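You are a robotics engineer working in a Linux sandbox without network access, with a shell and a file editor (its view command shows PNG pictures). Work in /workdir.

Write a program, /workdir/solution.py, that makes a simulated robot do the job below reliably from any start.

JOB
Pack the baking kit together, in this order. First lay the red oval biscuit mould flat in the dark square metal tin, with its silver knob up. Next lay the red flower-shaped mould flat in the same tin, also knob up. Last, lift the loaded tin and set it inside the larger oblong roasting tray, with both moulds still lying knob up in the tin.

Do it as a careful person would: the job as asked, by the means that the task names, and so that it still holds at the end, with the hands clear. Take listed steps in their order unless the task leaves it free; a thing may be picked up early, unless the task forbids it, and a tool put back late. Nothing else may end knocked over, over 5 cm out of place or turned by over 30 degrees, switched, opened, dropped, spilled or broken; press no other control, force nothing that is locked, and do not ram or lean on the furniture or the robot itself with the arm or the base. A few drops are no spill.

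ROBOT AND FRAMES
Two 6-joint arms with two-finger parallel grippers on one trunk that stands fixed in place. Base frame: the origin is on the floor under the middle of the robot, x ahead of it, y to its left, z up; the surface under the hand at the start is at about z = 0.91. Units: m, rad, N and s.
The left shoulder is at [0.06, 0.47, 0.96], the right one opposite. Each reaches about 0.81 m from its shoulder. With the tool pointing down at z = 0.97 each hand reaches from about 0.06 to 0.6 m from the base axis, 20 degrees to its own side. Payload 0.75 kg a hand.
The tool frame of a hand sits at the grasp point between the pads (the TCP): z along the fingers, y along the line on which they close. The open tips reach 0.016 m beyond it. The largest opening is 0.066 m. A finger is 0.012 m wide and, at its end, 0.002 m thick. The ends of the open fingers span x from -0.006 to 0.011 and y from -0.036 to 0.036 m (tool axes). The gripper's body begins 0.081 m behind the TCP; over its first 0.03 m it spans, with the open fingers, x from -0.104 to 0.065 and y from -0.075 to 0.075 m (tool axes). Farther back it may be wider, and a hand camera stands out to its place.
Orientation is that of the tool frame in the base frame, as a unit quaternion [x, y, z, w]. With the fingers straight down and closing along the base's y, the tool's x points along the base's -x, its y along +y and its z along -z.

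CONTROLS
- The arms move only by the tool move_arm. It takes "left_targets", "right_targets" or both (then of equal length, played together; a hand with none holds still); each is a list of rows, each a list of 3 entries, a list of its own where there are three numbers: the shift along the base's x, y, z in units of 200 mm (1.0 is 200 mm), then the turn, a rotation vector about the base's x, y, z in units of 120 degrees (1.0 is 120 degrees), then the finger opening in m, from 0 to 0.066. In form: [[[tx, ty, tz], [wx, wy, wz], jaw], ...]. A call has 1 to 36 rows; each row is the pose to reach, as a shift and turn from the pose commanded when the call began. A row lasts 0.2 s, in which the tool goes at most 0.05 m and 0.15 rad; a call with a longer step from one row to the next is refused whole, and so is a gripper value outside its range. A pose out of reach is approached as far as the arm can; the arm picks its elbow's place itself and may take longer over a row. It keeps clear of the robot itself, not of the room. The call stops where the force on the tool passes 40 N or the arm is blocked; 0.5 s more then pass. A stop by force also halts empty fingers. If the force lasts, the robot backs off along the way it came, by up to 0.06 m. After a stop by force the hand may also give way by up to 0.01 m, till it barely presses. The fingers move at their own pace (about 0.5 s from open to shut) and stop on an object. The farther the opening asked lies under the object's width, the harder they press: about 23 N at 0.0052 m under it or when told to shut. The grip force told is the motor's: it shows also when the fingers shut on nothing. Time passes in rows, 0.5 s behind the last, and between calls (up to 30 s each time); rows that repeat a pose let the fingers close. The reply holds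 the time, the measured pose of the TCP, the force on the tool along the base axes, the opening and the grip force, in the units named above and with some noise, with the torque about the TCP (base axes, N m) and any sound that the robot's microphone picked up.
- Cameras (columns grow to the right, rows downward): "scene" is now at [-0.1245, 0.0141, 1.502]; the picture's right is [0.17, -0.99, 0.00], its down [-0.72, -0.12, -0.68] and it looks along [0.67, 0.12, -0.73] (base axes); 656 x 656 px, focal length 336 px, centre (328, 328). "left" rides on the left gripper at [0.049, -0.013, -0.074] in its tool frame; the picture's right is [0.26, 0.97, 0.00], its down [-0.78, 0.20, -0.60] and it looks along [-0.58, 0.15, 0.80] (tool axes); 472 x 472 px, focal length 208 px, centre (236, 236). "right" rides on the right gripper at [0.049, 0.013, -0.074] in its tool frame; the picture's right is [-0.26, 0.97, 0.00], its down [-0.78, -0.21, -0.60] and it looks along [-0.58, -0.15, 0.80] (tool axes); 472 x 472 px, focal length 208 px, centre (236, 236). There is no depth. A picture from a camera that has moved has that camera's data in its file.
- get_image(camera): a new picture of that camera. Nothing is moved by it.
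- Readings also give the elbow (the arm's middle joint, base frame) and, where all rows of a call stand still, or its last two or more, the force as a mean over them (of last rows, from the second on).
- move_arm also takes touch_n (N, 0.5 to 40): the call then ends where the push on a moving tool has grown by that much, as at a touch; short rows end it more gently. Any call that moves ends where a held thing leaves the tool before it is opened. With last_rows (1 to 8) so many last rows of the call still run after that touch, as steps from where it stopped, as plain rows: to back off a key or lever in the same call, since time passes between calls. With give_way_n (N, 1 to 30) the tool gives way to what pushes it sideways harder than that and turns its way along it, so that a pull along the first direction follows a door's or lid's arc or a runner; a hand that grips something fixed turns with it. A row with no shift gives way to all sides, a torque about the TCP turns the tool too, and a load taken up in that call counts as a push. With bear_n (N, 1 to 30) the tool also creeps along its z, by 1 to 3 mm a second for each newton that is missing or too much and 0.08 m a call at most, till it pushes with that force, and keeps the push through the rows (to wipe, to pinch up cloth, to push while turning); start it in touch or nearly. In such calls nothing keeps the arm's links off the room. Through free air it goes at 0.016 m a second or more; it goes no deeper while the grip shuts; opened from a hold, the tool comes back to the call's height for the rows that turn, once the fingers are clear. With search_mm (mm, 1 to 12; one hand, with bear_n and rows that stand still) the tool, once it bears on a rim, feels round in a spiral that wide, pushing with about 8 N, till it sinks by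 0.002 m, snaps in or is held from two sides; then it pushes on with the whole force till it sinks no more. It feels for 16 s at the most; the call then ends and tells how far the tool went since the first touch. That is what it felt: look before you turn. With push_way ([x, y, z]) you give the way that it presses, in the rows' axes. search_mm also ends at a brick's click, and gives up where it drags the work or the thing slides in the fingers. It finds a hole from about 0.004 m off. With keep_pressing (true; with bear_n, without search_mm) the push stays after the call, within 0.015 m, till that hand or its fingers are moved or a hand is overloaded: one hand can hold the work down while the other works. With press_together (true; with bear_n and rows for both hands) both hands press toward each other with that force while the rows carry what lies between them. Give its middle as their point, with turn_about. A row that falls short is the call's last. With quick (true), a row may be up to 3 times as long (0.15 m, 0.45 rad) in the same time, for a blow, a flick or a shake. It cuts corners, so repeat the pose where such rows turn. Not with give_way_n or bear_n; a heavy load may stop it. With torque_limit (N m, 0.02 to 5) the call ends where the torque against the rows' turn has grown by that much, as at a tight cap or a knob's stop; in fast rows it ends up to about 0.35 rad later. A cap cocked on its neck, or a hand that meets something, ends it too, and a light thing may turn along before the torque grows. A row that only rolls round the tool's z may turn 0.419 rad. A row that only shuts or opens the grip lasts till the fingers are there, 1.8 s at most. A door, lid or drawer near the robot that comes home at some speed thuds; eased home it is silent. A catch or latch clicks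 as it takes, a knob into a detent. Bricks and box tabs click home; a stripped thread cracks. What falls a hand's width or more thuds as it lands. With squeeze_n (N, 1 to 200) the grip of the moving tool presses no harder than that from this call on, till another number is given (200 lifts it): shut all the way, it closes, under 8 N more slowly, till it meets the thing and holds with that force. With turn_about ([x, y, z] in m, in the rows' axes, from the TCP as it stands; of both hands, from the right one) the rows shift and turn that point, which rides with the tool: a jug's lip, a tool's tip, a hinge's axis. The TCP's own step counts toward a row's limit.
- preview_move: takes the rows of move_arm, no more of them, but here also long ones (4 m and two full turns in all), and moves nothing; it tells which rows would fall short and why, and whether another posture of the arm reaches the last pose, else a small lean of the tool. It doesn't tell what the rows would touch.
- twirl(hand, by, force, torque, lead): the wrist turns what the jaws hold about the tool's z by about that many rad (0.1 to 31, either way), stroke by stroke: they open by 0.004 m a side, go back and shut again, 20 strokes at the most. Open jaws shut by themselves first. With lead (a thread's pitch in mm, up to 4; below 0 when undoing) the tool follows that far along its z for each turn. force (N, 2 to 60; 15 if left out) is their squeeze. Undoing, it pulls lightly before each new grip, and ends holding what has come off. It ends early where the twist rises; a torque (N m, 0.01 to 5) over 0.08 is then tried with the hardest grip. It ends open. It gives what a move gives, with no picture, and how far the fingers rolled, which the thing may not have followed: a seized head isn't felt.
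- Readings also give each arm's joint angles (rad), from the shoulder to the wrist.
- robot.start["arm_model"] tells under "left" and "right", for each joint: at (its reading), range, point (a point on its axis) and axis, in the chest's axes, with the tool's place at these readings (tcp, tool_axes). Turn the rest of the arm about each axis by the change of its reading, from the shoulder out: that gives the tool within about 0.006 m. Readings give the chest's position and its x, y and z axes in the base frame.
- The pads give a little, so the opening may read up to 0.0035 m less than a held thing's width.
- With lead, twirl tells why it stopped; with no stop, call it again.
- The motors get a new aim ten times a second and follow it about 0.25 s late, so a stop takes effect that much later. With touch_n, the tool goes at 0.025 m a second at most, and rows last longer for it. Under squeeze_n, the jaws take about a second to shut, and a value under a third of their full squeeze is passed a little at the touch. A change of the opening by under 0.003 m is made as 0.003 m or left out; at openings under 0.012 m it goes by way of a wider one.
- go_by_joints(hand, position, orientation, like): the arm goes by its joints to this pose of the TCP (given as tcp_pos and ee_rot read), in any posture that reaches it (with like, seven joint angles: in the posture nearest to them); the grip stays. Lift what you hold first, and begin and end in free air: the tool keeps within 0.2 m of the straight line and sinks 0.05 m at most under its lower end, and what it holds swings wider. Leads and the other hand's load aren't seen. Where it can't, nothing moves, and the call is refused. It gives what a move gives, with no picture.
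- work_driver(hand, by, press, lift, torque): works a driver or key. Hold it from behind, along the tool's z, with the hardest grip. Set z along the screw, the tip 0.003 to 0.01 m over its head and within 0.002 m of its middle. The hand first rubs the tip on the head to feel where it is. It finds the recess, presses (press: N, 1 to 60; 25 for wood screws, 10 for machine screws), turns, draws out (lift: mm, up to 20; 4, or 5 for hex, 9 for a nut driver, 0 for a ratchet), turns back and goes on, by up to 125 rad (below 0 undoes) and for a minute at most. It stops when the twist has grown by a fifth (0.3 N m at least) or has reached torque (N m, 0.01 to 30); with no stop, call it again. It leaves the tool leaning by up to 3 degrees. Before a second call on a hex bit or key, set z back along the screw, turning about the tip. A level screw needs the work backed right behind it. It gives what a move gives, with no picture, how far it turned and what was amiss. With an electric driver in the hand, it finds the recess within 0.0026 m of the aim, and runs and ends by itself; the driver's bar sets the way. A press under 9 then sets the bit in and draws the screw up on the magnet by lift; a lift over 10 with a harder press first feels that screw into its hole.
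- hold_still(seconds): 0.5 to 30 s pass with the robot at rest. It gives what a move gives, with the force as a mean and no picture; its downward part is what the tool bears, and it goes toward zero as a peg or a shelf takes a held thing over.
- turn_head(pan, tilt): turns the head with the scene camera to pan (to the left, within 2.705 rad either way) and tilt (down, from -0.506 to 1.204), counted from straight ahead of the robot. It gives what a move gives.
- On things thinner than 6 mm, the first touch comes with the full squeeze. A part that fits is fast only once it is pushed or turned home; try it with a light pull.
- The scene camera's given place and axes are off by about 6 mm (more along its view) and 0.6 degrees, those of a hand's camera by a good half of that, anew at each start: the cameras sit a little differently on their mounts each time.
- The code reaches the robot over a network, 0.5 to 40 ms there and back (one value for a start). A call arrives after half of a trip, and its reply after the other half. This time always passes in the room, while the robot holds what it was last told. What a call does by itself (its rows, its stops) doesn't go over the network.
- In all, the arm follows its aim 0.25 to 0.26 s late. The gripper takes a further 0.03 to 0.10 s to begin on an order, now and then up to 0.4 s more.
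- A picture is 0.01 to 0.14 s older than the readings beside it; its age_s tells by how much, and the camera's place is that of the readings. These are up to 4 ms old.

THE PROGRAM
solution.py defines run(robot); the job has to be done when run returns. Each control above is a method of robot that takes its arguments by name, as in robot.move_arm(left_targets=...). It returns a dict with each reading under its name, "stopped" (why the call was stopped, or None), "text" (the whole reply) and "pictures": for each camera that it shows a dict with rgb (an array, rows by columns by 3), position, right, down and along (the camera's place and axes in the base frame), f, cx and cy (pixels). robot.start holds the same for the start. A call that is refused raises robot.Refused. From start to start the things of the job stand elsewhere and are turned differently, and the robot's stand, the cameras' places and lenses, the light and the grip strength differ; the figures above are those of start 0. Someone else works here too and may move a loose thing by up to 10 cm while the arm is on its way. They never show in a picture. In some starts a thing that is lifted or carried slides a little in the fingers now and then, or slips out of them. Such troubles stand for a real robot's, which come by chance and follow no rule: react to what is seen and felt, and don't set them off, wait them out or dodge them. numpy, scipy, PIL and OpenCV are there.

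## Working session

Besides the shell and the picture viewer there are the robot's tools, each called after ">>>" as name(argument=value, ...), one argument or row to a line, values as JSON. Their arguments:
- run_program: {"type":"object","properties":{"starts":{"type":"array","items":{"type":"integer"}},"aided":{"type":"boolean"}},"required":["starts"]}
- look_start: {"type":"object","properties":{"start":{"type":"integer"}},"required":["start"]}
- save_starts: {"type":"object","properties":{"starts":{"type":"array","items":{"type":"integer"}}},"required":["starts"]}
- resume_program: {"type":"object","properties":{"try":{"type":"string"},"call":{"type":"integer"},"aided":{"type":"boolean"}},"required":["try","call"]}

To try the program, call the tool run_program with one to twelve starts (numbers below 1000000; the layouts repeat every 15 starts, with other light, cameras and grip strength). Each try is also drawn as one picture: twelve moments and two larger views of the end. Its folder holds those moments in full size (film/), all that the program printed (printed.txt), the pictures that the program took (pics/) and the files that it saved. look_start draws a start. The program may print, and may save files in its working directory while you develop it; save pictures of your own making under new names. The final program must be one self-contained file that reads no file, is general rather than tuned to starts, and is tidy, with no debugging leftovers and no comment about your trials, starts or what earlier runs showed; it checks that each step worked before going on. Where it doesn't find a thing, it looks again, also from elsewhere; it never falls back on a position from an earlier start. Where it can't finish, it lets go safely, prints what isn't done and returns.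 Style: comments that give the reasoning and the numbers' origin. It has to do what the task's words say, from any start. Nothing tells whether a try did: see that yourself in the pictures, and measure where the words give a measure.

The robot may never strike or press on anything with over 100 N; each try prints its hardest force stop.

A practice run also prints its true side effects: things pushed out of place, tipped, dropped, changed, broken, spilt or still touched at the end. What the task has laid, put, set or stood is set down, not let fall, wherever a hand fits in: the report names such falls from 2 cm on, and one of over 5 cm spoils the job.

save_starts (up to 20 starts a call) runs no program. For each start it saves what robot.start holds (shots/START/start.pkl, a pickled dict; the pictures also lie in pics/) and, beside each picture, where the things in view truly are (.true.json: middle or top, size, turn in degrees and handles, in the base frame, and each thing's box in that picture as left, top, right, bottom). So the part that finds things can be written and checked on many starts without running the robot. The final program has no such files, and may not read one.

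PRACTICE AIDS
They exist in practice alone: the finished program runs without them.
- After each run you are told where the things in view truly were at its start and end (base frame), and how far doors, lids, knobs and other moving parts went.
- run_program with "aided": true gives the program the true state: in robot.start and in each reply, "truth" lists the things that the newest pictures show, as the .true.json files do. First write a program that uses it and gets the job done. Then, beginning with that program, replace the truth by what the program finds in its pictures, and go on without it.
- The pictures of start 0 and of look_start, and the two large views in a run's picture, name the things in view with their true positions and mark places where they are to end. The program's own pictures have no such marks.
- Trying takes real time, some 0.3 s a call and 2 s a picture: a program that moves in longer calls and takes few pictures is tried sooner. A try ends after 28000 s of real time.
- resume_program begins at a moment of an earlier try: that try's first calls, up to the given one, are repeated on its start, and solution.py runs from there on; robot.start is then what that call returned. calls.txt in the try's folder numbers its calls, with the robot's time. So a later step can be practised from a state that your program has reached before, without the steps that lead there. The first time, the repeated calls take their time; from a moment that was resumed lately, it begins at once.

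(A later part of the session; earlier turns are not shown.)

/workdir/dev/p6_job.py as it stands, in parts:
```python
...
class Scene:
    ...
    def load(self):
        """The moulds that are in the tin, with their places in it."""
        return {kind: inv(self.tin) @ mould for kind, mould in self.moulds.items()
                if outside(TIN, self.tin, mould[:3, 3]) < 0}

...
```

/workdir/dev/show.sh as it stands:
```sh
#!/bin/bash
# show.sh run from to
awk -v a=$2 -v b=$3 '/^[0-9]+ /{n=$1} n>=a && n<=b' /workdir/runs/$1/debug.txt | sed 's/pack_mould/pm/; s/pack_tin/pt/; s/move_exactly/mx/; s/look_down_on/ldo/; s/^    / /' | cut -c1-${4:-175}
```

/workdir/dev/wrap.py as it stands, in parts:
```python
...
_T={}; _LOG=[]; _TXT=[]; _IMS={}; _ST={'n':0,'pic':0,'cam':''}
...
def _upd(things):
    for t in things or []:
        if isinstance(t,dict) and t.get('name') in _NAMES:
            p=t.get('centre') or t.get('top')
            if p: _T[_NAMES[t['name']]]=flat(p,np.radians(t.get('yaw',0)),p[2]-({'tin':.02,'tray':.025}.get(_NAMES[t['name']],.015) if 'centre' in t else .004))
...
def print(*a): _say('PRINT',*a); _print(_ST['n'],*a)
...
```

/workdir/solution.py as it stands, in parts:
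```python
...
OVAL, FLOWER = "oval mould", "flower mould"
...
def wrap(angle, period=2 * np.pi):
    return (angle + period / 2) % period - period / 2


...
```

View /workdir/runs/010_start6/film.png

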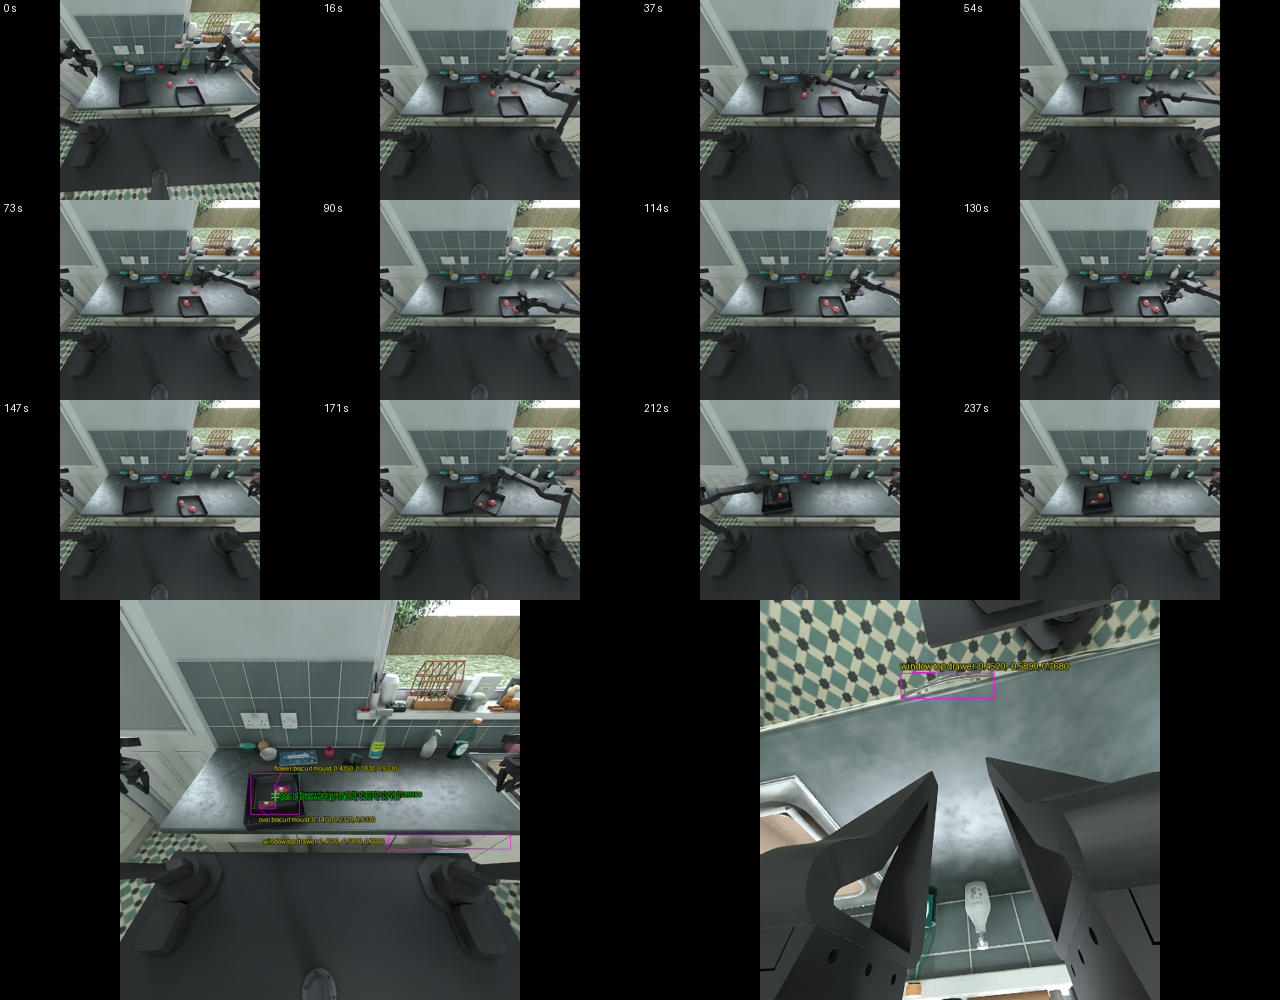

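>>> run_program(
  starts=[10,12,14,5,8,9,11],
  aided=true,
)

```text
start 10: the program ran to its end; ended at 138 s after 92 calls; force stops 0; side effects: none; picture: runs/011_start10/film.png
truly, at the start (base frame, m): oval biscuit mould middle [0.552, -0.148, 0.925], turned -8.0 degrees; brownie tray top [0.331, -0.254, 0.914], turned 166.0 degrees; flower biscuit mould middle [0.537, -0.317, 0.925], turned 23.0 degrees; brownie tray middle [0.331, -0.254, 0.93], turned 166.0 degrees; roasting tray top [0.367, 0.089, 0.914], turned -84.0 degrees; gate key middle [0.705, 0.386, 0.911], turned -125.0 degrees; shed key middle [0.731, 0.459, 0.911], turned -70.0 degrees; spray trigger middle [0.74, -0.28, 1.123], turned to -0.0 degrees (shut 0.0, open 22.0); kitchen spray bottle middle [0.74, -0.313, 1.044], turned -90.0 degrees; small white bowl middle [0.72, 0.298, 0.933], turned -90.0 degrees; window top drawer middle [0.452, -0.589, 0.768], slid to 0.0 (shut 0.0, open 0.42); bin liner roll middle [0.676, -0.179, 0.938], turned -122.0 degrees; roasting tray middle [0.367, 0.089, 0.935], turned -84.0 degrees; dog brush middle [0.8, 0.44, 0.935], turned -96.0 degrees; back door socket left switch middle [0.831, 0.373, 1.109], turned to -9.0 degrees (shut -9.0, open 9.0); back door socket right switch middle [0.831, 0.355, 1.109], turned to -9.0 degrees (shut -9.0, open 9.0)
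truly, at the end (base frame, m): oval biscuit mould middle [0.406, 0.146, 0.933], turned 13.0 degrees; brownie tray top [0.368, 0.108, 0.918], turned -176.0 degrees; flower biscuit mould middle [0.332, 0.071, 0.933], turned 63.0 degrees; brownie tray middle [0.368, 0.108, 0.934], turned -176.0 degrees; roasting tray top [0.367, 0.089, 0.914], turned -84.0 degrees; window top drawer middle [0.452, -0.589, 0.768], slid to 0.0 (shut 0.0, open 0.42)
truly, parts that move: spray trigger turns from 0 (shut) to 22 (open) degrees: -0 at the start, -0 to -0 on the way, -0 at the end; window top drawer slides from 0 (shut) to 420 (open) mm: 0 at the start, 0 to 0 on the way, 0 at the end; back door socket left switch turns from -9 (shut) to 9 (open) degrees: -9 at the start, -9 to -9 on the way, -9 at the end; back door socket right switch turns from -9 (shut) to 9 (open) degrees: -9 at the start, -9 to -9 on the way, -9 at the end; extractor wall switch turns from -9 (shut) to 9 (open) degrees: -9 at the start, -9 to -9 on the way, -9 at the end; soap plunger slides from 0 (shut) to 14 (open) mm: -0 at the start, -0 to -0 on the way, -0 at the end
92 The kit is packed.

start 12: the program ran to its end; ended at 183 s after 126 calls; force stops 0; side effects: none; picture: runs/011_start12/film.png
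truly, at the start (base frame, m): oval biscuit mould middle [0.557, -0.149, 0.925], turned 130.0 degrees; brownie tray top [0.384, -0.316, 0.914], turned -2.0 degrees; flower biscuit mould middle [0.575, -0.412, 0.925], turned -107.0 degrees; brownie tray middle [0.384, -0.316, 0.93], turned -2.0 degrees; roasting tray top [0.415, 0.118, 0.914], turned 51.0 degrees; gate key middle [0.705, 0.336, 0.911], turned -125.0 degrees; shed key middle [0.731, 0.409, 0.911], turned -70.0 degrees; roasting tray middle [0.415, 0.118, 0.935], turned 51.0 degrees; bin liner roll middle [0.676, -0.229, 0.938], turned -122.0 degrees; small white bowl middle [0.72, 0.248, 0.933], turned -90.0 degrees; spray trigger middle [0.74, -0.33, 1.123], turned to -0.0 degrees (shut 0.0, open 22.0); dog brush middle [0.8, 0.39, 0.935], turned -96.0 degrees; kitchen spray bottle middle [0.74, -0.363, 1.044], turned -90.0 degrees
truly, at the end (base frame, m): oval biscuit mould middle [0.403, 0.151, 0.933], turned 177.0 degrees; brownie tray top [0.404, 0.105, 0.918], turned 52.0 degrees; flower biscuit mould middle [0.41, 0.052, 0.933], turned -28.0 degrees; brownie tray middle [0.404, 0.105, 0.934], turned 52.0 degrees; roasting tray top [0.415, 0.118, 0.914], turned 51.0 degrees; window top drawer middle [0.452, -0.639, 0.768], slid to 0.0 (shut 0.0, open 0.42)
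truly, parts that move: spray trigger turns from 0 (shut) to 22 (open) degrees: -0 at the start, -0 to -0 on the way, -0 at the end; window top drawer slides from 0 (shut) to 420 (open) mm: 0 at the start, 0 to 0 on the way, 0 at the end; extractor wall switch turns from -9 (shut) to 9 (open) degrees: -9 at the start, -9 to -9 on the way, -9 at the end; soap plunger slides from 0 (shut) to 14 (open) mm: -0 at the start, -0 to -0 on the way, -0 at the end; window second drawer slides from 0 (shut) to 420 (open) mm: 0 at the start, 0 to 0 on the way, 0 at the end; back door socket right switch turns from -9 (shut) to 9 (open) degrees: -9 at the start, -9 to -9 on the way, -9 at the end; back door socket left switch turns from -9 (shut) to 9 (open) degrees: -9 at the start, -9 to -9 on the way, -9 at the end
42 Setback: the flower mould has been moved.
126 The kit is packed.

start 14: the program ran to its end; ended at 177 s after 119 calls; force stops 0; side effects: none; picture: runs/011_start14/film.png
truly, at the start (base frame, m): oval biscuit mould middle [0.55, -0.13, 0.925], turned -90.0 degrees; brownie tray top [0.341, -0.184, 0.914], turned 63.0 degrees; flower biscuit mould middle [0.545, -0.278, 0.925], turned 108.0 degrees; brownie tray middle [0.341, -0.184, 0.93], turned 63.0 degrees; roasting tray top [0.452, 0.154, 0.914], turned -81.0 degrees; roasting tray middle [0.452, 0.154, 0.935], turned -81.0 degrees; bin liner roll middle [0.676, -0.179, 0.938], turned -122.0 degrees; spray trigger middle [0.74, -0.28, 1.123], turned to -0.0 degrees (shut 0.0, open 22.0); kitchen spray bottle middle [0.74, -0.313, 1.044], turned -90.0 degrees
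truly, at the end (base frame, m): oval biscuit mould middle [0.481, 0.182, 0.933], turned -45.0 degrees; brownie tray top [0.455, 0.135, 0.918], turned 99.0 degrees; flower biscuit mould middle [0.427, 0.103, 0.933], turned 171.0 degrees; brownie tray middle [0.455, 0.135, 0.934], turned 99.0 degrees; roasting tray top [0.452, 0.154, 0.914], turned -81.0 degrees; window top drawer middle [0.452, -0.589, 0.768], slid to 0.0 (shut 0.0, open 0.42)
truly, parts that move: spray trigger turns from 0 (shut) to 22 (open) degrees: -0 at the start, -0 to -0 on the way, -0 at the end; window top drawer slides from 0 (shut) to 420 (open) mm: 0 at the start, 0 to 0 on the way, 0 at the end; extractor wall switch turns from -9 (shut) to 9 (open) degrees: -9 at the start, -9 to -9 on the way, -9 at the end; soap plunger slides from 0 (shut) to 14 (open) mm: -0 at the start, -0 to -0 on the way, -0 at the end; left cupboard right door turns from 0 (shut) to 100 (open) degrees: 0 at the start, 0 to 0 on the way, 0 at the end; back door socket right switch turns from -9 (shut) to 9 (open) degrees: -9 at the start, -9 to -9 on the way, -9 at the end; back door socket left switch turns from -9 (shut) to 9 (open) degrees: -9 at the start, -9 to -9 on the way, -9 at the end
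119 The kit is packed.

start 5: the program ran to its end; ended at 221 s after 152 calls; force stops 0; side effects: none; picture: runs/011_start5/film.png
truly, at the start (base frame, m): oval biscuit mould middle [0.543, -0.116, 0.925], turned -106.0 degrees; brownie tray top [0.364, -0.268, 0.914], turned 24.0 degrees; flower biscuit mould middle [0.555, -0.224, 0.925], turned 4.0 degrees; brownie tray middle [0.364, -0.268, 0.93], turned 24.0 degrees; roasting tray top [0.421, 0.105, 0.914], turned -90.0 degrees; roasting tray middle [0.421, 0.105, 0.935], turned -90.0 degrees; bin liner roll middle [0.676, -0.229, 0.938], turned -122.0 degrees
truly, at the end (base frame, m): oval biscuit mould middle [0.465, 0.124, 0.933], turned -152.0 degrees; brownie tray top [0.422, 0.088, 0.918], turned -1.0 degrees; flower biscuit mould middle [0.398, 0.06, 0.933], turned -16.0 degrees; brownie tray middle [0.422, 0.088, 0.934], turned -1.0 degrees; roasting tray top [0.421, 0.105, 0.914], turned -90.0 degrees; window top drawer middle [0.452, -0.639, 0.768], slid to 0.0 (shut 0.0, open 0.42)
truly, parts that move: window top drawer slides from 0 (shut) to 420 (open) mm: 0 at the start, 0 to 0 on the way, 0 at the end; spray trigger turns from 0 (shut) to 22 (open) degrees: -0 at the start, -0 to -0 on the way, -0 at the end; extractor wall switch turns from -9 (shut) to 9 (open) degrees: -9 at the start, -9 to -9 on the way, -9 at the end; back door socket right switch turns from -9 (shut) to 9 (open) degrees: -9 at the start, -9 to -9 on the way, -9 at the end; back door socket left switch turns from -9 (shut) to 9 (open) degrees: -9 at the start, -9 to -9 on the way, -9 at the end
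15 Setback: the oval mould has been moved.
31 Setback: the oval mould has been moved.
152 The kit is packed.

start 8: the program ran to its end; ended at 164 s after 107 calls; force stops 0; side effects: none; picture: runs/011_start8/film.png
truly, at the start (base frame, m): oval biscuit mould middle [0.558, -0.259, 0.925], turned 69.0 degrees; brownie tray top [0.376, -0.302, 0.914], turned -70.0 degrees; flower biscuit mould middle [0.564, -0.405, 0.925], turned -34.0 degrees; brownie tray middle [0.376, -0.302, 0.93], turned -70.0 degrees; roasting tray top [0.35, 0.047, 0.914], turned -178.0 degrees; spray trigger middle [0.74, -0.33, 1.123], turned to -0.0 degrees (shut 0.0, open 22.0); kitchen spray bottle middle [0.74, -0.363, 1.044], turned -90.0 degrees; bin liner roll middle [0.676, -0.229, 0.938], turned -122.0 degrees
truly, at the end (base frame, m): oval biscuit mould middle [0.381, 0.087, 0.933], turned 153.0 degrees; brownie tray top [0.357, 0.051, 0.918], turned 3.0 degrees; flower biscuit mould middle [0.31, 0.009, 0.933], turned 79.0 degrees; brownie tray middle [0.357, 0.051, 0.934], turned 3.0 degrees; roasting tray top [0.35, 0.047, 0.914], turned -178.0 degrees; window top drawer middle [0.452, -0.639, 0.768], slid to 0.0 (shut 0.0, open 0.42)
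truly, parts that move: spray trigger turns from 0 (shut) to 22 (open) degrees: -0 at the start, -0 to -0 on the way, -0 at the end; window top drawer slides from 0 (shut) to 420 (open) mm: 0 at the start, 0 to 0 on the way, 0 at the end; soap plunger slides from 0 (shut) to 14 (open) mm: -0 at the start, -0 to -0 on the way, -0 at the end; left cupboard right door turns from 0 (shut) to 100 (open) degrees: 0 at the start, 0 to 0 on the way, 0 at the end
12 Setback: a pan has been moved.
107 The kit is packed.

start 9: the program ran to its end; ended at 189 s after 126 calls; force stops 0; side effects: none; picture: runs/011_start9/film.png
truly, at the start (base frame, m): oval biscuit mould middle [0.553, -0.147, 0.925], turned 112.0 degrees; brownie tray top [0.38, -0.265, 0.914], turned 86.0 degrees; flower biscuit mould middle [0.547, -0.297, 0.925], turned 86.0 degrees; brownie tray middle [0.38, -0.265, 0.93], turned 86.0 degrees; roasting tray top [0.373, 0.178, 0.914], turned -92.0 degrees; roasting tray middle [0.373, 0.178, 0.935], turned -92.0 degrees; spray trigger middle [0.74, -0.28, 1.123], turned to -0.0 degrees (shut 0.0, open 22.0); kitchen spray bottle middle [0.74, -0.313, 1.044], turned -90.0 degrees; bin liner roll middle [0.676, -0.179, 0.938], turned -122.0 degrees; window top drawer middle [0.452, -0.589, 0.768], slid to 0.0 (shut 0.0, open 0.42)
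truly, at the end (base frame, m): oval biscuit mould middle [0.336, 0.191, 0.933], turned -152.0 degrees; brownie tray top [0.376, 0.157, 0.918], turned 178.0 degrees; flower biscuit mould middle [0.402, 0.118, 0.933], turned -174.0 degrees; brownie tray middle [0.376, 0.157, 0.934], turned 178.0 degrees; roasting tray top [0.373, 0.178, 0.914], turned -92.0 degrees; window top drawer middle [0.452, -0.589, 0.768], slid to 0.0 (shut 0.0, open 0.42)
truly, parts that move: spray trigger turns from 0 (shut) to 22 (open) degrees: -0 at the start, -0 to -0 on the way, -0 at the end; window top drawer slides from 0 (shut) to 420 (open) mm: 0 at the start, 0 to 0 on the way, 0 at the end; extractor wall switch turns from -9 (shut) to 9 (open) degrees: -9 at the start, -9 to -9 on the way, -9 at the end; soap plunger slides from 0 (shut) to 14 (open) mm: -0 at the start, -0 to -0 on the way, -0 at the end; left cupboard right door turns from 0 (shut) to 100 (open) degrees: 0 at the start, 0 to 0 on the way, 0 at the end
67 Setback: the right arm stopped: stopped in row 5 (right hand): the held thing left the tool; the commanded pose is now the measured one.
126 The kit is packed.

start 11: the program ran to its end; ended at 168 s after 112 calls; force stops 0; side effects: none; picture: runs/011_start11/film.png
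truly, at the start (base frame, m): oval biscuit mould middle [0.521, -0.095, 0.925], turned -159.0 degrees; brownie tray top [0.328, -0.188, 0.914], turned -158.0 degrees; flower biscuit mould middle [0.513, -0.407, 0.925], turned 28.0 degrees; brownie tray middle [0.328, -0.188, 0.93], turned -158.0 degrees; roasting tray top [0.394, 0.162, 0.914], turned 109.0 degrees; roasting tray middle [0.394, 0.162, 0.935], turned 109.0 degrees
truly, at the end (base frame, m): oval biscuit mould middle [0.436, 0.18, 0.933], turned -151.0 degrees; brownie tray top [0.407, 0.142, 0.918], turned -159.0 degrees; flower biscuit mould middle [0.395, 0.091, 0.933], turned 62.0 degrees; brownie tray middle [0.407, 0.142, 0.934], turned -159.0 degrees; roasting tray top [0.394, 0.162, 0.914], turned 109.0 degrees; window top drawer middle [0.452, -0.639, 0.768], slid to 0.0 (shut 0.0, open 0.42)
truly, parts that move: window top drawer slides from 0 (shut) to 420 (open) mm: 0 at the start, 0 to 0 on the way, 0 at the end; spray trigger turns from 0 (shut) to 22 (open) degrees: -0 at the start, -0 to -0 on the way, -0 at the end; extractor wall switch turns from -9 (shut) to 9 (open) degrees: -9 at the start, -9 to -9 on the way, -9 at the end; left cupboard right door turns from 0 (shut) to 100 (open) degrees: 0 at the start, 0 to 0 on the way, 0 at the end; soap plunger slides from 0 (shut) to 14 (open) mm: -0 at the start, -0 to -0 on the way, -0 at the end; window second drawer slides from 0 (shut) to 420 (open) mm: 0 at the start, 0 to 0 on the way, 0 at the end; left cupboard left door turns from 0 (shut) to 100 (open) degrees: 0 at the start, 0 to 0 on the way, 0 at the end
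112 The kit is packed.
```

```bash
cd /workdir; dev/show.sh 011_start8 8 18 170; python - <<'E'
import pickle
for r,n in (('010_start6',79),('010_start6',97),('011_start9',67)):
    L=pickle.load(open(f'runs/{r}/log.pkl','rb'))
    print(r,n,[l for l in L[n][2]['text'].split('\n') if 'left_' not in l and 'chest' not in l][:12]); print(L[n-1][2]['right_grasp_force'])
E
for r in runs/01[01]_*; do echo $r $(grep -c hand_over $r/debug.txt) $(grep 'carry_tin/move_tin' $r/debug.txt | awk '$5>8{print $3,$5,$7,$8,$9,"|"}'); done
```

```text
8 PIC right lay_mould/pick_mould/ldo/look
 fit tin 0.95 [0.85 1.   1.   1.  ] at [370 -289 909] yaw 18 tilt 2.5 moved [-7 1 -1] [2.3 1.0 -2.5] err [-6 13 -1] yaw -1.6
9 t15 r lay_mould/pick_mould 7 by [189 46 -74] [17.6 -26.5 -6.9] at [525 -263 1010] gap 44.0 F [-12  -4  -1] 
10 PIC right lay_mould/pick_mould/look
 mould o0.33 f1.78 up 1 at [563 -256 913] tilt 3.0 oval err [5 3 3]
 mould o0.17 f0.16 up 1 at [529 -350 943] tilt 4.6 flow err [-35 55 33]
11 t16 r lay_mould/pick_mould 2 by [32 0 -3] [2.9 1.0 -1.1] at [558 -264 1007] gap 44.0 F [-16  -6  -4] 
12 PIC scene lay_mould/pick_mould/follow_pans/overview
 fit tin -0.04 [-0.07  0.04 -0.13  0.01] at [377 -290 910] yaw 21 tilt 0.0 moved [0 0 0] [-0.0 -0.0 -0.0] err [13 -73 0] yaw -0.2
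 fit tin 0.95 [0.86 1.   0.93 0.98] at [364 -205 912] yaw 21 tilt 0.2 moved [-2 1 2] [0.2 -0.1 -0.0] err [0 12 2] yaw -0.1
 fit tin 0.94 [0.84 1.   0.93 0.98] at [367 -206 909] yaw 21 tilt 0.4 moved [-33 -12 -1] [-0.0 -0.4 0.0] err [3 11 -1] yaw -0.1
 fit tin 0.93 [0.8  1.   0.92 0.97] at [367 -206 908] yaw 22 tilt 0.6 moved [-16 29 -2] [0.1 -0.6 -5.3] err [3 11 -2] yaw 0.6
 fit tin 0.96 [0.94 1.   0.93 0.97] at [366 -206 909] yaw 20 tilt 0.3 moved [-13 34 -1] [-0.2 -0.2 5.1] err [2 11 -1] yaw -1.0
 fit tin 0.95 [0.95 0.97 0.92 0.97] at [361 -204 915] yaw 19 tilt 0.5 moved [4 -37 5] [0.1 0.5 7.6] err [-3 13 5] yaw -1.6
PRINT Setback: a pan has been moved.
13 t20 r survey/park/rise/mx 2 by [0 0 12] [0.0 0.0 0.0] at [559 -263 1015] gap 44.0 F [-13  -4  -6] 
14 t24 r survey/park 16 by [-299 -327 105] [-12.4 29.6 -20.0] at [266 -591 1123] gap 44.0 F [ 2  2 -8] 
16 PIC scene survey/overview
 fit tray 0.91 [0.83 0.99 0.87 0.98] at [351 59 910] yaw 2 tilt 0.5 moved [-5 -1 0] [0.2 -0.5 0.1] err [1 12 0] yaw 0.1
 fit tin 0.97 [0.96 1.   0.95 0.97] at [363 -205 912] yaw 20 tilt 0.2 moved [-3 0 2] [0.2 0.1 2.4] err [-1 12 2] yaw -0.6
 fit tin 0.97 [0.94 1.   0.96 0.98] at [366 -206 909] yaw 21 tilt 0.3 moved [-13 34 -1] [0.0 -0.3 -0.3] err [2 11 -1] yaw -0.3
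 fit tin 0.95 [0.85 1.   0.95 0.98] at [366 -206 909] yaw 21 tilt 0.4 moved [-32 -15 -1] [0.2 -0.4 -2.9] err [2 11 -1] yaw 0.1
 fit tin 0.45 [0.84 0.22 0.02 0.48] at [635 76 938] yaw 2 tilt 0.5 moved [12 11 28] [0.4 -0.3 -0.8] err [271 293 28] yaw -18.8
 fit tin 0.36 [ 0.9   0.33 -0.02  0.34] at [686 121 907] yaw 2 tilt 0.4 moved [3 1 -3] [0.3 0.1 -0.5] err [322 338 -3] yaw -18.5
 mould o2.50 f2.92 up 0 at [802 -93 913] tilt 1.3 oval err [244 166 3]
 mould o2.31 f1.18 up 1 at [572 -395 906] tilt 1.2 flow err [8 10 -4]
 mould o0.80 f2.02 up 1 at [564 -247 908] tilt 0.4 oval err [6 12 -2]
17 t31 r lay_mould/pick_mould/ldo/hover 13 by [69 359 -33] [-1.0 -0.4 40.9] at [331 -233 1095] gap 66.0 F [ -9  -9 -10] 
18 PIC right lay_mould/pick_mould/ldo/look
 fit tin 0.98 [0.96 1.   1.   1.  ] at [355 -205 909] yaw 18 tilt 2.9 moved [-10 0 -1] [2.4 1.7 -2.0] err [-9 12 -1] yaw -2.5
010_start6 79 ['time_s: 114.5', 'right_tcp_pos: [0.3198, -0.3635, 0.9971]', 'right_ee_rot: [0.015, 0.998, 0.025, 0.047]', 'right_contact_force: [-0.3, 0.4, -0.8]', 'right_moment: [-0.02, -0.26, 0.02]', 'right_finger_gap: 0.0', 'right_grasp_force: 25.4', 'right_joint angles: [0.382, -0.302, 0.0, 2.103, 0.009, 1.236, 0.408]', 'right_elbow: [0.03, -0.482, 1.2638]', "right joints allow a turn about the tool's z of: [2.618, -3.316]", 'head pan, tilt: [0.002, 0.852]', 'stopped in row 5 (right hand): the held thing left the tool; the commanded pose is now the measured one']
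33.3
010_start6 97 ['time_s: 141.5', 'right_tcp_pos: [0.3384, -0.3015, 1.0205]', 'right_ee_rot: [-0.104, 0.991, 0.044, 0.072]', 'right_contact_force: [3.2, 1.3, 3.1]', 'right_moment: [-0.12, 0.37, -0.01]', 'right_finger_gap: 0.0', 'right_grasp_force: 26.6', 'right_joint angles: [0.531, -0.209, 0.0, 1.943, 0.023, 1.241, 0.314]', 'right_elbow: [0.0561, -0.472, 1.2659]', "right joints allow a turn about the tool's z of: [2.618, -3.316]", 'head pan, tilt: [0.002, 0.852]', 'stopped in row 6 (right hand): the held thing left the tool; the commanded pose is now the measured one']
runs/010_start3 0 r 18 [78 268 1] |
runs/010_start4 0 r 22 [-15 340 0] |
runs/010_start6 21 r 18 [79 263 -1] | r 17 [65 254 0] | l 15 [107 210 -4] |
runs/010_start7 0 r 20 [101 300 -1] |
runs/011_start10 0 r 23 [68 348 0] |
runs/011_start11 16 r 12 [5 187 -3] | l 10 [36 141 -1] |
runs/011_start12 17 r 20 [-46 307 0] |
runs/011_start14 22 r 12 [36 173 1] | l 10 [51 142 -3] |
runs/011_start5 17 r 16 [-42 250 1] |
runs/011_start8 0 r 16 [-65 165 -4] |
runs/011_start9 18 r 16 [-41 249 0] | l 10 [-3 135 -1] |Traceback (most recent call last):
  File "<stdin>", line 4, in <module>
KeyError: 'right_grasp_force'
```

```bash
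cd /workdir; python - <<'E'
import json,glob
out={}
for s in range(15):
    for f in glob.glob(f'shots/{s}/pics/*.true.json'):
        d=json.load(open(f)); d=d if isinstance(d,list) else d.get('things',d)
        for t in d:
            if isinstance(t,dict) and t.get('name')=='oval biscuit mould': out[s]=[round(v,3) for v in t['centre'][:2]]
print(out)
open('dev/inject.py','w').write('''
_OVALS=%r
_INJ={3:[('tin',.55)],4:[('tin',.7)],7:[('tin',.82)],10:[('tin',1.0)],14:[('tinl',.5)],8:[('mould',.5),None,('mould',.6)],11:[('mould',.4),None,('mould',.75)],0:[('tin',.62)]}
def _inject(real):
    class R:
        start=real.start; Refused=real.Refused
        def __getattr__(s,n): return getattr(real,n)
        def move_arm(s,**kw):
            h='left' if 'left_targets' in kw else 'right'; rows=kw[h+'_targets']
            fr=_sys._getframe(1); who=[]
            while fr: who.append(fr.f_code.co_name); fr=fr.f_back
            d=np.linalg.norm(np.array([r[0] for r in rows])[:,:2],axis=1)*.2
            if todo and rows[-1][2]==0 and d[-1]>.08 and 'let_go' not in who:
                what='tin' if 'carry_tin' in who else 'mould'
                if todo[0] is None: todo.pop(0)
                elif todo[0][0] in (what,what+h[0]):
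                    k=int(np.argmax(d>=todo.pop(0)[1]*d[-1]-1e-9))
                    real.move_arm(**{h+'_targets':rows[:k+1]})
                    z=[0,0,0]; o=.03 if what=='mould' else .022
                    real.move_arm(**{h+'_targets':[[z,z,o]]*4+[[[0,0,.1],z,o]]*2})
                    rep=dict(real.move_arm(**{h+'_targets':[[z,z,0]]*4}))
                    if rep[h+'_finger_gap']<.001: rep['stopped']='INJECTED the held thing left the tool'
                    print('injected',what,rep[h+'_finger_gap'])
                    return rep
            return real.move_arm(**kw)
    _upd(real.start.get('truth'))
    lay=min(_OVALS,key=lambda s:np.linalg.norm(_T[OVAL][:2,3]-_OVALS[s])); todo=list(_INJ.get(lay,[]))
    return R()
_run2=run
def run(robot): _run2(_inject(robot))
'''%out)
E
cat > dev/build.sh <<'E'
#!/bin/bash
cd /workdir
cat dev/p[1-9]_*.py > solution.py
[ "$1" = final ] || cat dev/wrap.py >> solution.py
[ "$1" = inject ] && cat dev/inject.py >> solution.py
python -m py_compile solution.py && wc -l solution.py
E
mkdir -p dev/v010; cp dev/p[1-9]_*.py dev/v010/; dev/build.sh inject
```

```text
{0: [0.58, -0.007], 1: [0.569, -0.071], 2: [0.598, -0.168], 3: [0.552, -0.141], 4: [0.537, -0.173], 5: [0.543, -0.116], 6: [0.478, -0.124], 7: [0.541, -0.158], 8: [0.558, -0.259], 9: [0.553, -0.147], 10: [0.552, -0.148], 11: [0.521, -0.095], 12: [0.557, -0.149], 13: [0.572, 0.017], 14: [0.55, -0.13]}
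1501 solution.py
```

>>> run_program(
  starts=[3,4,7,10,14,8,11],
  aided=true,
)

```text
start 3: the program ran to its end; ended at 189 s after 125 calls; force stops 0; side effects: none; picture: runs/012_start3/film.png
truly, at the start (base frame, m): oval biscuit mould middle [0.552, -0.141, 0.925], turned -3.0 degrees; brownie tray top [0.373, -0.213, 0.914], turned 179.0 degrees; flower biscuit mould middle [0.535, -0.26, 0.925], turned -156.0 degrees; brownie tray middle [0.373, -0.213, 0.93], turned 179.0 degrees; roasting tray top [0.438, 0.081, 0.914], turned -171.0 degrees; roasting tray middle [0.438, 0.081, 0.935], turned -171.0 degrees; bin liner roll middle [0.676, -0.179, 0.938], turned -122.0 degrees; spray trigger middle [0.74, -0.28, 1.123], turned to -0.0 degrees (shut 0.0, open 22.0)
truly, at the end (base frame, m): oval biscuit mould middle [0.477, 0.124, 0.933], turned 15.0 degrees; brownie tray top [0.456, 0.074, 0.918], turned -171.0 degrees; flower biscuit mould middle [0.424, 0.05, 0.933], turned -128.0 degrees; brownie tray middle [0.456, 0.074, 0.934], turned -171.0 degrees; roasting tray top [0.438, 0.081, 0.914], turned -171.0 degrees; window top drawer middle [0.452, -0.589, 0.768], slid to 0.0 (shut 0.0, open 0.42)
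truly, parts that move: spray trigger turns from 0 (shut) to 22 (open) degrees: -0 at the start, -0 to -0 on the way, -0 at the end; window top drawer slides from 0 (shut) to 420 (open) mm: 0 at the start, 0 to 0 on the way, 0 at the end; extractor wall switch turns from -9 (shut) to 9 (open) degrees: -9 at the start, -9 to -9 on the way, -9 at the end; soap plunger slides from 0 (shut) to 14 (open) mm: -0 at the start, -0 to -0 on the way, -0 at the end; left cupboard right door turns from 0 (shut) to 100 (open) degrees: 0 at the start, 0 to 0 on the way, 0 at the end
78 injected tin 0.0
79 Setback: the right arm stopped: INJECTED the held thing left the tool.
123 The kit is packed.

start 4: the program ran to its end; ended at 183 s after 122 calls; force stops 0; side effects: none; picture: runs/012_start4/film.png
truly, at the start (base frame, m): oval biscuit mould middle [0.537, -0.173, 0.925], turned -98.0 degrees; brownie tray top [0.382, -0.37, 0.914], turned 100.0 degrees; flower biscuit mould middle [0.556, -0.373, 0.925], turned -103.0 degrees; brownie tray middle [0.382, -0.37, 0.93], turned 100.0 degrees; roasting tray top [0.425, 0.07, 0.914], turned 178.0 degrees; spray trigger middle [0.74, -0.33, 1.123], turned to -0.0 degrees (shut 0.0, open 22.0); gate key middle [0.705, 0.336, 0.911], turned -125.0 degrees; shed key middle [0.731, 0.409, 0.911], turned -70.0 degrees; kitchen spray bottle middle [0.74, -0.363, 1.044], turned -90.0 degrees; bin liner roll middle [0.676, -0.229, 0.938], turned -122.0 degrees; small white bowl middle [0.72, 0.248, 0.933], turned -90.0 degrees; window top drawer middle [0.452, -0.639, 0.768], slid to 0.0 (shut 0.0, open 0.42); roasting tray middle [0.425, 0.07, 0.935], turned 178.0 degrees; dog brush middle [0.8, 0.39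, 0.935], turned -96.0 degrees
truly, at the end (base frame, m): oval biscuit mould middle [0.41, 0.137, 0.933], turned -15.0 degrees; brownie tray top [0.447, 0.065, 0.918], turned 178.0 degrees; flower biscuit mould middle [0.478, 0.131, 0.933], turned -2.0 degrees; brownie tray middle [0.447, 0.065, 0.934], turned 178.0 degrees; roasting tray top [0.425, 0.07, 0.914], turned 178.0 degrees; window top drawer middle [0.452, -0.639, 0.768], slid to 0.0 (shut 0.0, open 0.42)
truly, parts that move: spray trigger turns from 0 (shut) to 22 (open) degrees: -0 at the start, -0 to -0 on the way, -0 at the end; window top drawer slides from 0 (shut) to 420 (open) mm: 0 at the start, 0 to 0 on the way, 0 at the end; extractor wall switch turns from -9 (shut) to 9 (open) degrees: -9 at the start, -9 to -9 on the way, -9 at the end; soap plunger slides from 0 (shut) to 14 (open) mm: -0 at the start, -0 to -0 on the way, -0 at the end; window second drawer slides from 0 (shut) to 420 (open) mm: 0 at the start, 0 to 0 on the way, 0 at the end
71 injected tin 0.0
72 Setback: the right arm stopped: INJECTED the held thing left the tool.
120 The kit is packed.

start 7: the program ran to its end; ended at 304 s after 172 calls; force stops 0; side effects: oval biscuit mould doesn't lie flat; flower biscuit mould doesn't lie flat; brownie tray was let fall 3 cm into its place; picture: runs/012_start7/film.png
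truly, at the start (base frame, m): oval biscuit mould middle [0.541, -0.158, 0.925], turned -63.0 degrees; brownie tray top [0.342, -0.264, 0.914], turned -176.0 degrees; flower biscuit mould middle [0.523, -0.327, 0.925], turned -26.0 degrees; brownie tray middle [0.342, -0.264, 0.93], turned -176.0 degrees; roasting tray top [0.441, 0.063, 0.914], turned 19.0 degrees; gate key middle [0.705, 0.336, 0.911], turned -125.0 degrees; shed key middle [0.731, 0.409, 0.911], turned -70.0 degrees; roasting tray middle [0.441, 0.063, 0.935], turned 19.0 degrees; bin liner roll middle [0.676, -0.229, 0.938], turned -122.0 degrees; small white bowl middle [0.72, 0.248, 0.933], turned -90.0 degrees; spray trigger middle [0.74, -0.33, 1.123], turned to -0.0 degrees (shut 0.0, open 22.0); dog brush middle [0.8, 0.39, 0.935], turned -96.0 degrees; kitchen spray bottle middle [0.74, -0.363, 1.044], turned -90.0 degrees
truly, at the end (base frame, m): oval biscuit mould middle [0.444, 0.091, 0.943], turned -43.0 degrees; brownie tray top [0.42, 0.016, 0.944], turned -164.0 degrees; flower biscuit mould middle [0.392, -0.005, 0.962], turned -1.0 degrees; brownie tray middle [0.418, 0.02, 0.959], turned -164.0 degrees; roasting tray top [0.441, 0.063, 0.914], turned 19.0 degrees; window top drawer middle [0.452, -0.639, 0.768], slid to 0.0 (shut 0.0, open 0.42)
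truly, parts that move: spray trigger turns from 0 (shut) to 22 (open) degrees: -0 at the start, -0 to -0 on the way, -0 at the end; window top drawer slides from 0 (shut) to 420 (open) mm: 0 at the start, 0 to 0 on the way, 0 at the end; extractor wall switch turns from -9 (shut) to 9 (open) degrees: -9 at the start, -9 to -9 on the way, -9 at the end; soap plunger slides from 0 (shut) to 14 (open) mm: -0 at the start, -0 to -0 on the way, -0 at the end; left cupboard right door turns from 0 (shut) to 100 (open) degrees: 0 at the start, 0 to 0 on the way, 0 at the end
73 injected tin 0.0
74 Setback: the right arm stopped: INJECTED the held thing left the tool.
92 Setback: a pan has been moved.
107 Setback: a pan has been moved.
122 Setback: a pan has been moved.
137 Setback: a pan has been moved.
152 Setback: a pan has been moved.
167 Setback: a pan has been moved.
170 Not in place: tin

start 10: the program ran to its end; ended at 186 s after 121 calls; force stops 0; side effects: brownie tray was dropped, not set down; brownie tray was let fall 6 cm into its place; picture: runs/012_start10/film.png
truly, at the start (base frame, m): oval biscuit mould middle [0.552, -0.148, 0.925], turned -8.0 degrees; brownie tray top [0.331, -0.254, 0.914], turned 166.0 degrees; flower biscuit mould middle [0.537, -0.317, 0.925], turned 23.0 degrees; brownie tray middle [0.331, -0.254, 0.93], turned 166.0 degrees; roasting tray top [0.367, 0.089, 0.914], turned -84.0 degrees; gate key middle [0.705, 0.386, 0.911], turned -125.0 degrees; shed key middle [0.731, 0.459, 0.911], turned -70.0 degrees; spray trigger middle [0.74, -0.28, 1.123], turned to -0.0 degrees (shut 0.0, open 22.0); kitchen spray bottle middle [0.74, -0.313, 1.044], turned -90.0 degrees; small white bowl middle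 [0.72, 0.298, 0.933], turned -90.0 degrees; window top drawer middle [0.452, -0.589, 0.768], slid to 0.0 (shut 0.0, open 0.42); bin liner roll middle [0.676, -0.179, 0.938], turned -122.0 degrees; roasting tray middle [0.367, 0.089, 0.935], turned -84.0 degrees; dog brush middle [0.8, 0.44, 0.935], turned -96.0 degrees; back door socket left switch middle [0.831, 0.373, 1.109], turned to -9.0 degrees (shut -9.0, open 9.0); back door socket right switch middle [0.831, 0.355, 1.109], turned to -9.0 degrees (shut -9.0, open 9.0)
truly, at the end (base frame, m): oval biscuit mould middle [0.404, 0.145, 0.933], turned 13.0 degrees; brownie tray top [0.367, 0.109, 0.918], turned -175.0 degrees; flower biscuit mould middle [0.342, 0.074, 0.933], turned 64.0 degrees; brownie tray middle [0.367, 0.109, 0.934], turned -175.0 degrees; roasting tray top [0.367, 0.089, 0.914], turned -84.0 degrees; window top drawer middle [0.452, -0.589, 0.768], slid to 0.0 (shut 0.0, open 0.42)
truly, parts that move: spray trigger turns from 0 (shut) to 22 (open) degrees: -0 at the start, -0 to -0 on the way, -0 at the end; window top drawer slides from 0 (shut) to 420 (open) mm: 0 at the start, 0 to 0 on the way, 0 at the end; back door socket left switch turns from -9 (shut) to 9 (open) degrees: -9 at the start, -9 to -9 on the way, -9 at the end; back door socket right switch turns from -9 (shut) to 9 (open) degrees: -9 at the start, -9 to -9 on the way, -9 at the end; soap plunger slides from 0 (shut) to 14 (open) mm: -0 at the start, -0 to -0 on the way, -0 at the end; left cupboard right door turns from 0 (shut) to 100 (open) degrees: 0 at the start, 0 to 0 on the way, 0 at the end
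73 injected tin 0.0
74 Setback: the right arm stopped: INJECTED the held thing left the tool.
119 The kit is packed.

start 14: the program ran to its end; ended at 228 s after 157 calls; force stops 0; side effects: none; picture: runs/012_start14/film.png
truly, at the start (base frame, m): oval biscuit mould middle [0.55, -0.13, 0.925], turned -90.0 degrees; brownie tray top [0.341, -0.184, 0.914], turned 63.0 degrees; flower biscuit mould middle [0.545, -0.278, 0.925], turned 108.0 degrees; brownie tray middle [0.341, -0.184, 0.93], turned 63.0 degrees; roasting tray top [0.452, 0.154, 0.914], turned -81.0 degrees; roasting tray middle [0.452, 0.154, 0.935], turned -81.0 degrees; bin liner roll middle [0.676, -0.179, 0.938], turned -122.0 degrees; spray trigger middle [0.74, -0.28, 1.123], turned to -0.0 degrees (shut 0.0, open 22.0); kitchen spray bottle middle [0.74, -0.313, 1.044], turned -90.0 degrees
truly, at the end (base frame, m): oval biscuit mould middle [0.477, 0.18, 0.933], turned -44.0 degrees; brownie tray top [0.453, 0.137, 0.918], turned 99.0 degrees; flower biscuit mould middle [0.424, 0.104, 0.933], turned 171.0 degrees; brownie tray middle [0.453, 0.137, 0.934], turned 99.0 degrees; roasting tray top [0.452, 0.154, 0.914], turned -81.0 degrees; window top drawer middle [0.452, -0.589, 0.768], slid to 0.0 (shut 0.0, open 0.42)
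truly, parts that move: spray trigger turns from 0 (shut) to 22 (open) degrees: -0 at the start, -0 to -0 on the way, -0 at the end; window top drawer slides from 0 (shut) to 420 (open) mm: 0 at the start, 0 to 0 on the way, 0 at the end; extractor wall switch turns from -9 (shut) to 9 (open) degrees: -9 at the start, -9 to -9 on the way, -9 at the end; soap plunger slides from 0 (shut) to 14 (open) mm: -0 at the start, -0 to -0 on the way, -0 at the end; left cupboard right door turns from 0 (shut) to 100 (open) degrees: 0 at the start, 0 to 0 on the way, 0 at the end; back door socket right switch turns from -9 (shut) to 9 (open) degrees: -9 at the start, -9 to -9 on the way, -9 at the end; back door socket left switch turns from -9 (shut) to 9 (open) degrees: -9 at the start, -9 to -9 on the way, -9 at the end
97 injected tin 0.0
98 Setback: the left arm stopped: INJECTED the held thing left the tool.
155 The kit is packed.

start 8: the program ran to its end; ended at 107 s after 69 calls; force stops 0; side effects: oval biscuit mould doesn't lie flat; oval biscuit mould was let fall 4 cm into its place; picture: runs/012_start8/film.png
truly, at the start (base frame, m): oval biscuit mould middle [0.558, -0.259, 0.925], turned 69.0 degrees; brownie tray top [0.376, -0.302, 0.914], turned -70.0 degrees; flower biscuit mould middle [0.564, -0.405, 0.925], turned -34.0 degrees; brownie tray middle [0.376, -0.302, 0.93], turned -70.0 degrees; roasting tray top [0.35, 0.047, 0.914], turned -178.0 degrees; spray trigger middle [0.74, -0.33, 1.123], turned to -0.0 degrees (shut 0.0, open 22.0); kitchen spray bottle middle [0.74, -0.363, 1.044], turned -90.0 degrees; bin liner roll middle [0.676, -0.229, 0.938], turned -122.0 degrees
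truly, at the end (base frame, m): oval biscuit mould middle [0.57, -0.289, 0.925], turned 96.0 degrees; brownie tray top [0.376, -0.302, 0.914], turned -70.0 degrees; flower biscuit mould middle [0.564, -0.405, 0.925], turned -34.0 degrees; brownie tray middle [0.376, -0.302, 0.93], turned -70.0 degrees; roasting tray top [0.35, 0.047, 0.914], turned -178.0 degrees; window top drawer middle [0.452, -0.639, 0.768], slid to 0.0 (shut 0.0, open 0.42)
truly, parts that move: spray trigger turns from 0 (shut) to 22 (open) degrees: -0 at the start, -0 to -0 on the way, -0 at the end; window top drawer slides from 0 (shut) to 420 (open) mm: 0 at the start, 0 to 0 on the way, 0 at the end
20 injected mould 0.0
21 Setback: the right arm stopped: INJECTED the held thing left the tool.
25 Setback: the oval mould is out of reach.
27 Setback: the oval mould is out of reach.
29 Setback: the oval mould is out of reach.
37 Setback: the oval mould isn't seen knob up where it was.
46 Setback: the oval mould isn't seen knob up where it was.
55 Setback: the oval mould isn't seen knob up where it was.
64 Setback: the oval mould isn't seen knob up where it was.
67 Setback: the oval mould is out of reach.
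67 Not in place: oval mould, flower mould, tin

start 11: the program ran to its end; ended at 258 s after 173 calls; force stops 0; side effects: none; picture: runs/012_start11/film.png
truly, at the start (base frame, m): oval biscuit mould middle [0.521, -0.095, 0.925], turned -159.0 degrees; brownie tray top [0.328, -0.188, 0.914], turned -158.0 degrees; flower biscuit mould middle [0.513, -0.407, 0.925], turned 28.0 degrees; brownie tray middle [0.328, -0.188, 0.93], turned -158.0 degrees; roasting tray top [0.394, 0.162, 0.914], turned 109.0 degrees; roasting tray middle [0.394, 0.162, 0.935], turned 109.0 degrees
truly, at the end (base frame, m): oval biscuit mould middle [0.435, 0.186, 0.933], turned -152.0 degrees; brownie tray top [0.405, 0.142, 0.918], turned -159.0 degrees; flower biscuit mould middle [0.394, 0.1, 0.933], turned 118.0 degrees; brownie tray middle [0.405, 0.142, 0.934], turned -159.0 degrees; roasting tray top [0.394, 0.162, 0.914], turned 109.0 degrees; window top drawer middle [0.452, -0.639, 0.768], slid to 0.0 (shut 0.0, open 0.42)
truly, parts that move: window top drawer slides from 0 (shut) to 420 (open) mm: 0 at the start, 0 to 0 on the way, 0 at the end; spray trigger turns from 0 (shut) to 22 (open) degrees: -0 at the start, -0 to -0 on the way, -0 at the end; extractor wall switch turns from -9 (shut) to 9 (open) degrees: -9 at the start, -9 to -9 on the way, -9 at the end; soap plunger slides from 0 (shut) to 14 (open) mm: -0 at the start, -0 to -0 on the way, -0 at the end; window second drawer slides from 0 (shut) to 420 (open) mm: 0 at the start, 0 to 0 on the way, 0 at the end; left cupboard left door turns from 0 (shut) to 100 (open) degrees: 0 at the start, 0 to 0 on the way, 0 at the end
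12 Setback: a pan has been moved.
36 injected mould 0.0
37 Setback: the right arm stopped: INJECTED the held thing left the tool.
82 injected mould 0.0
83 Setback: the right arm stopped: INJECTED the held thing left the tool.
169 The kit is packed.
```

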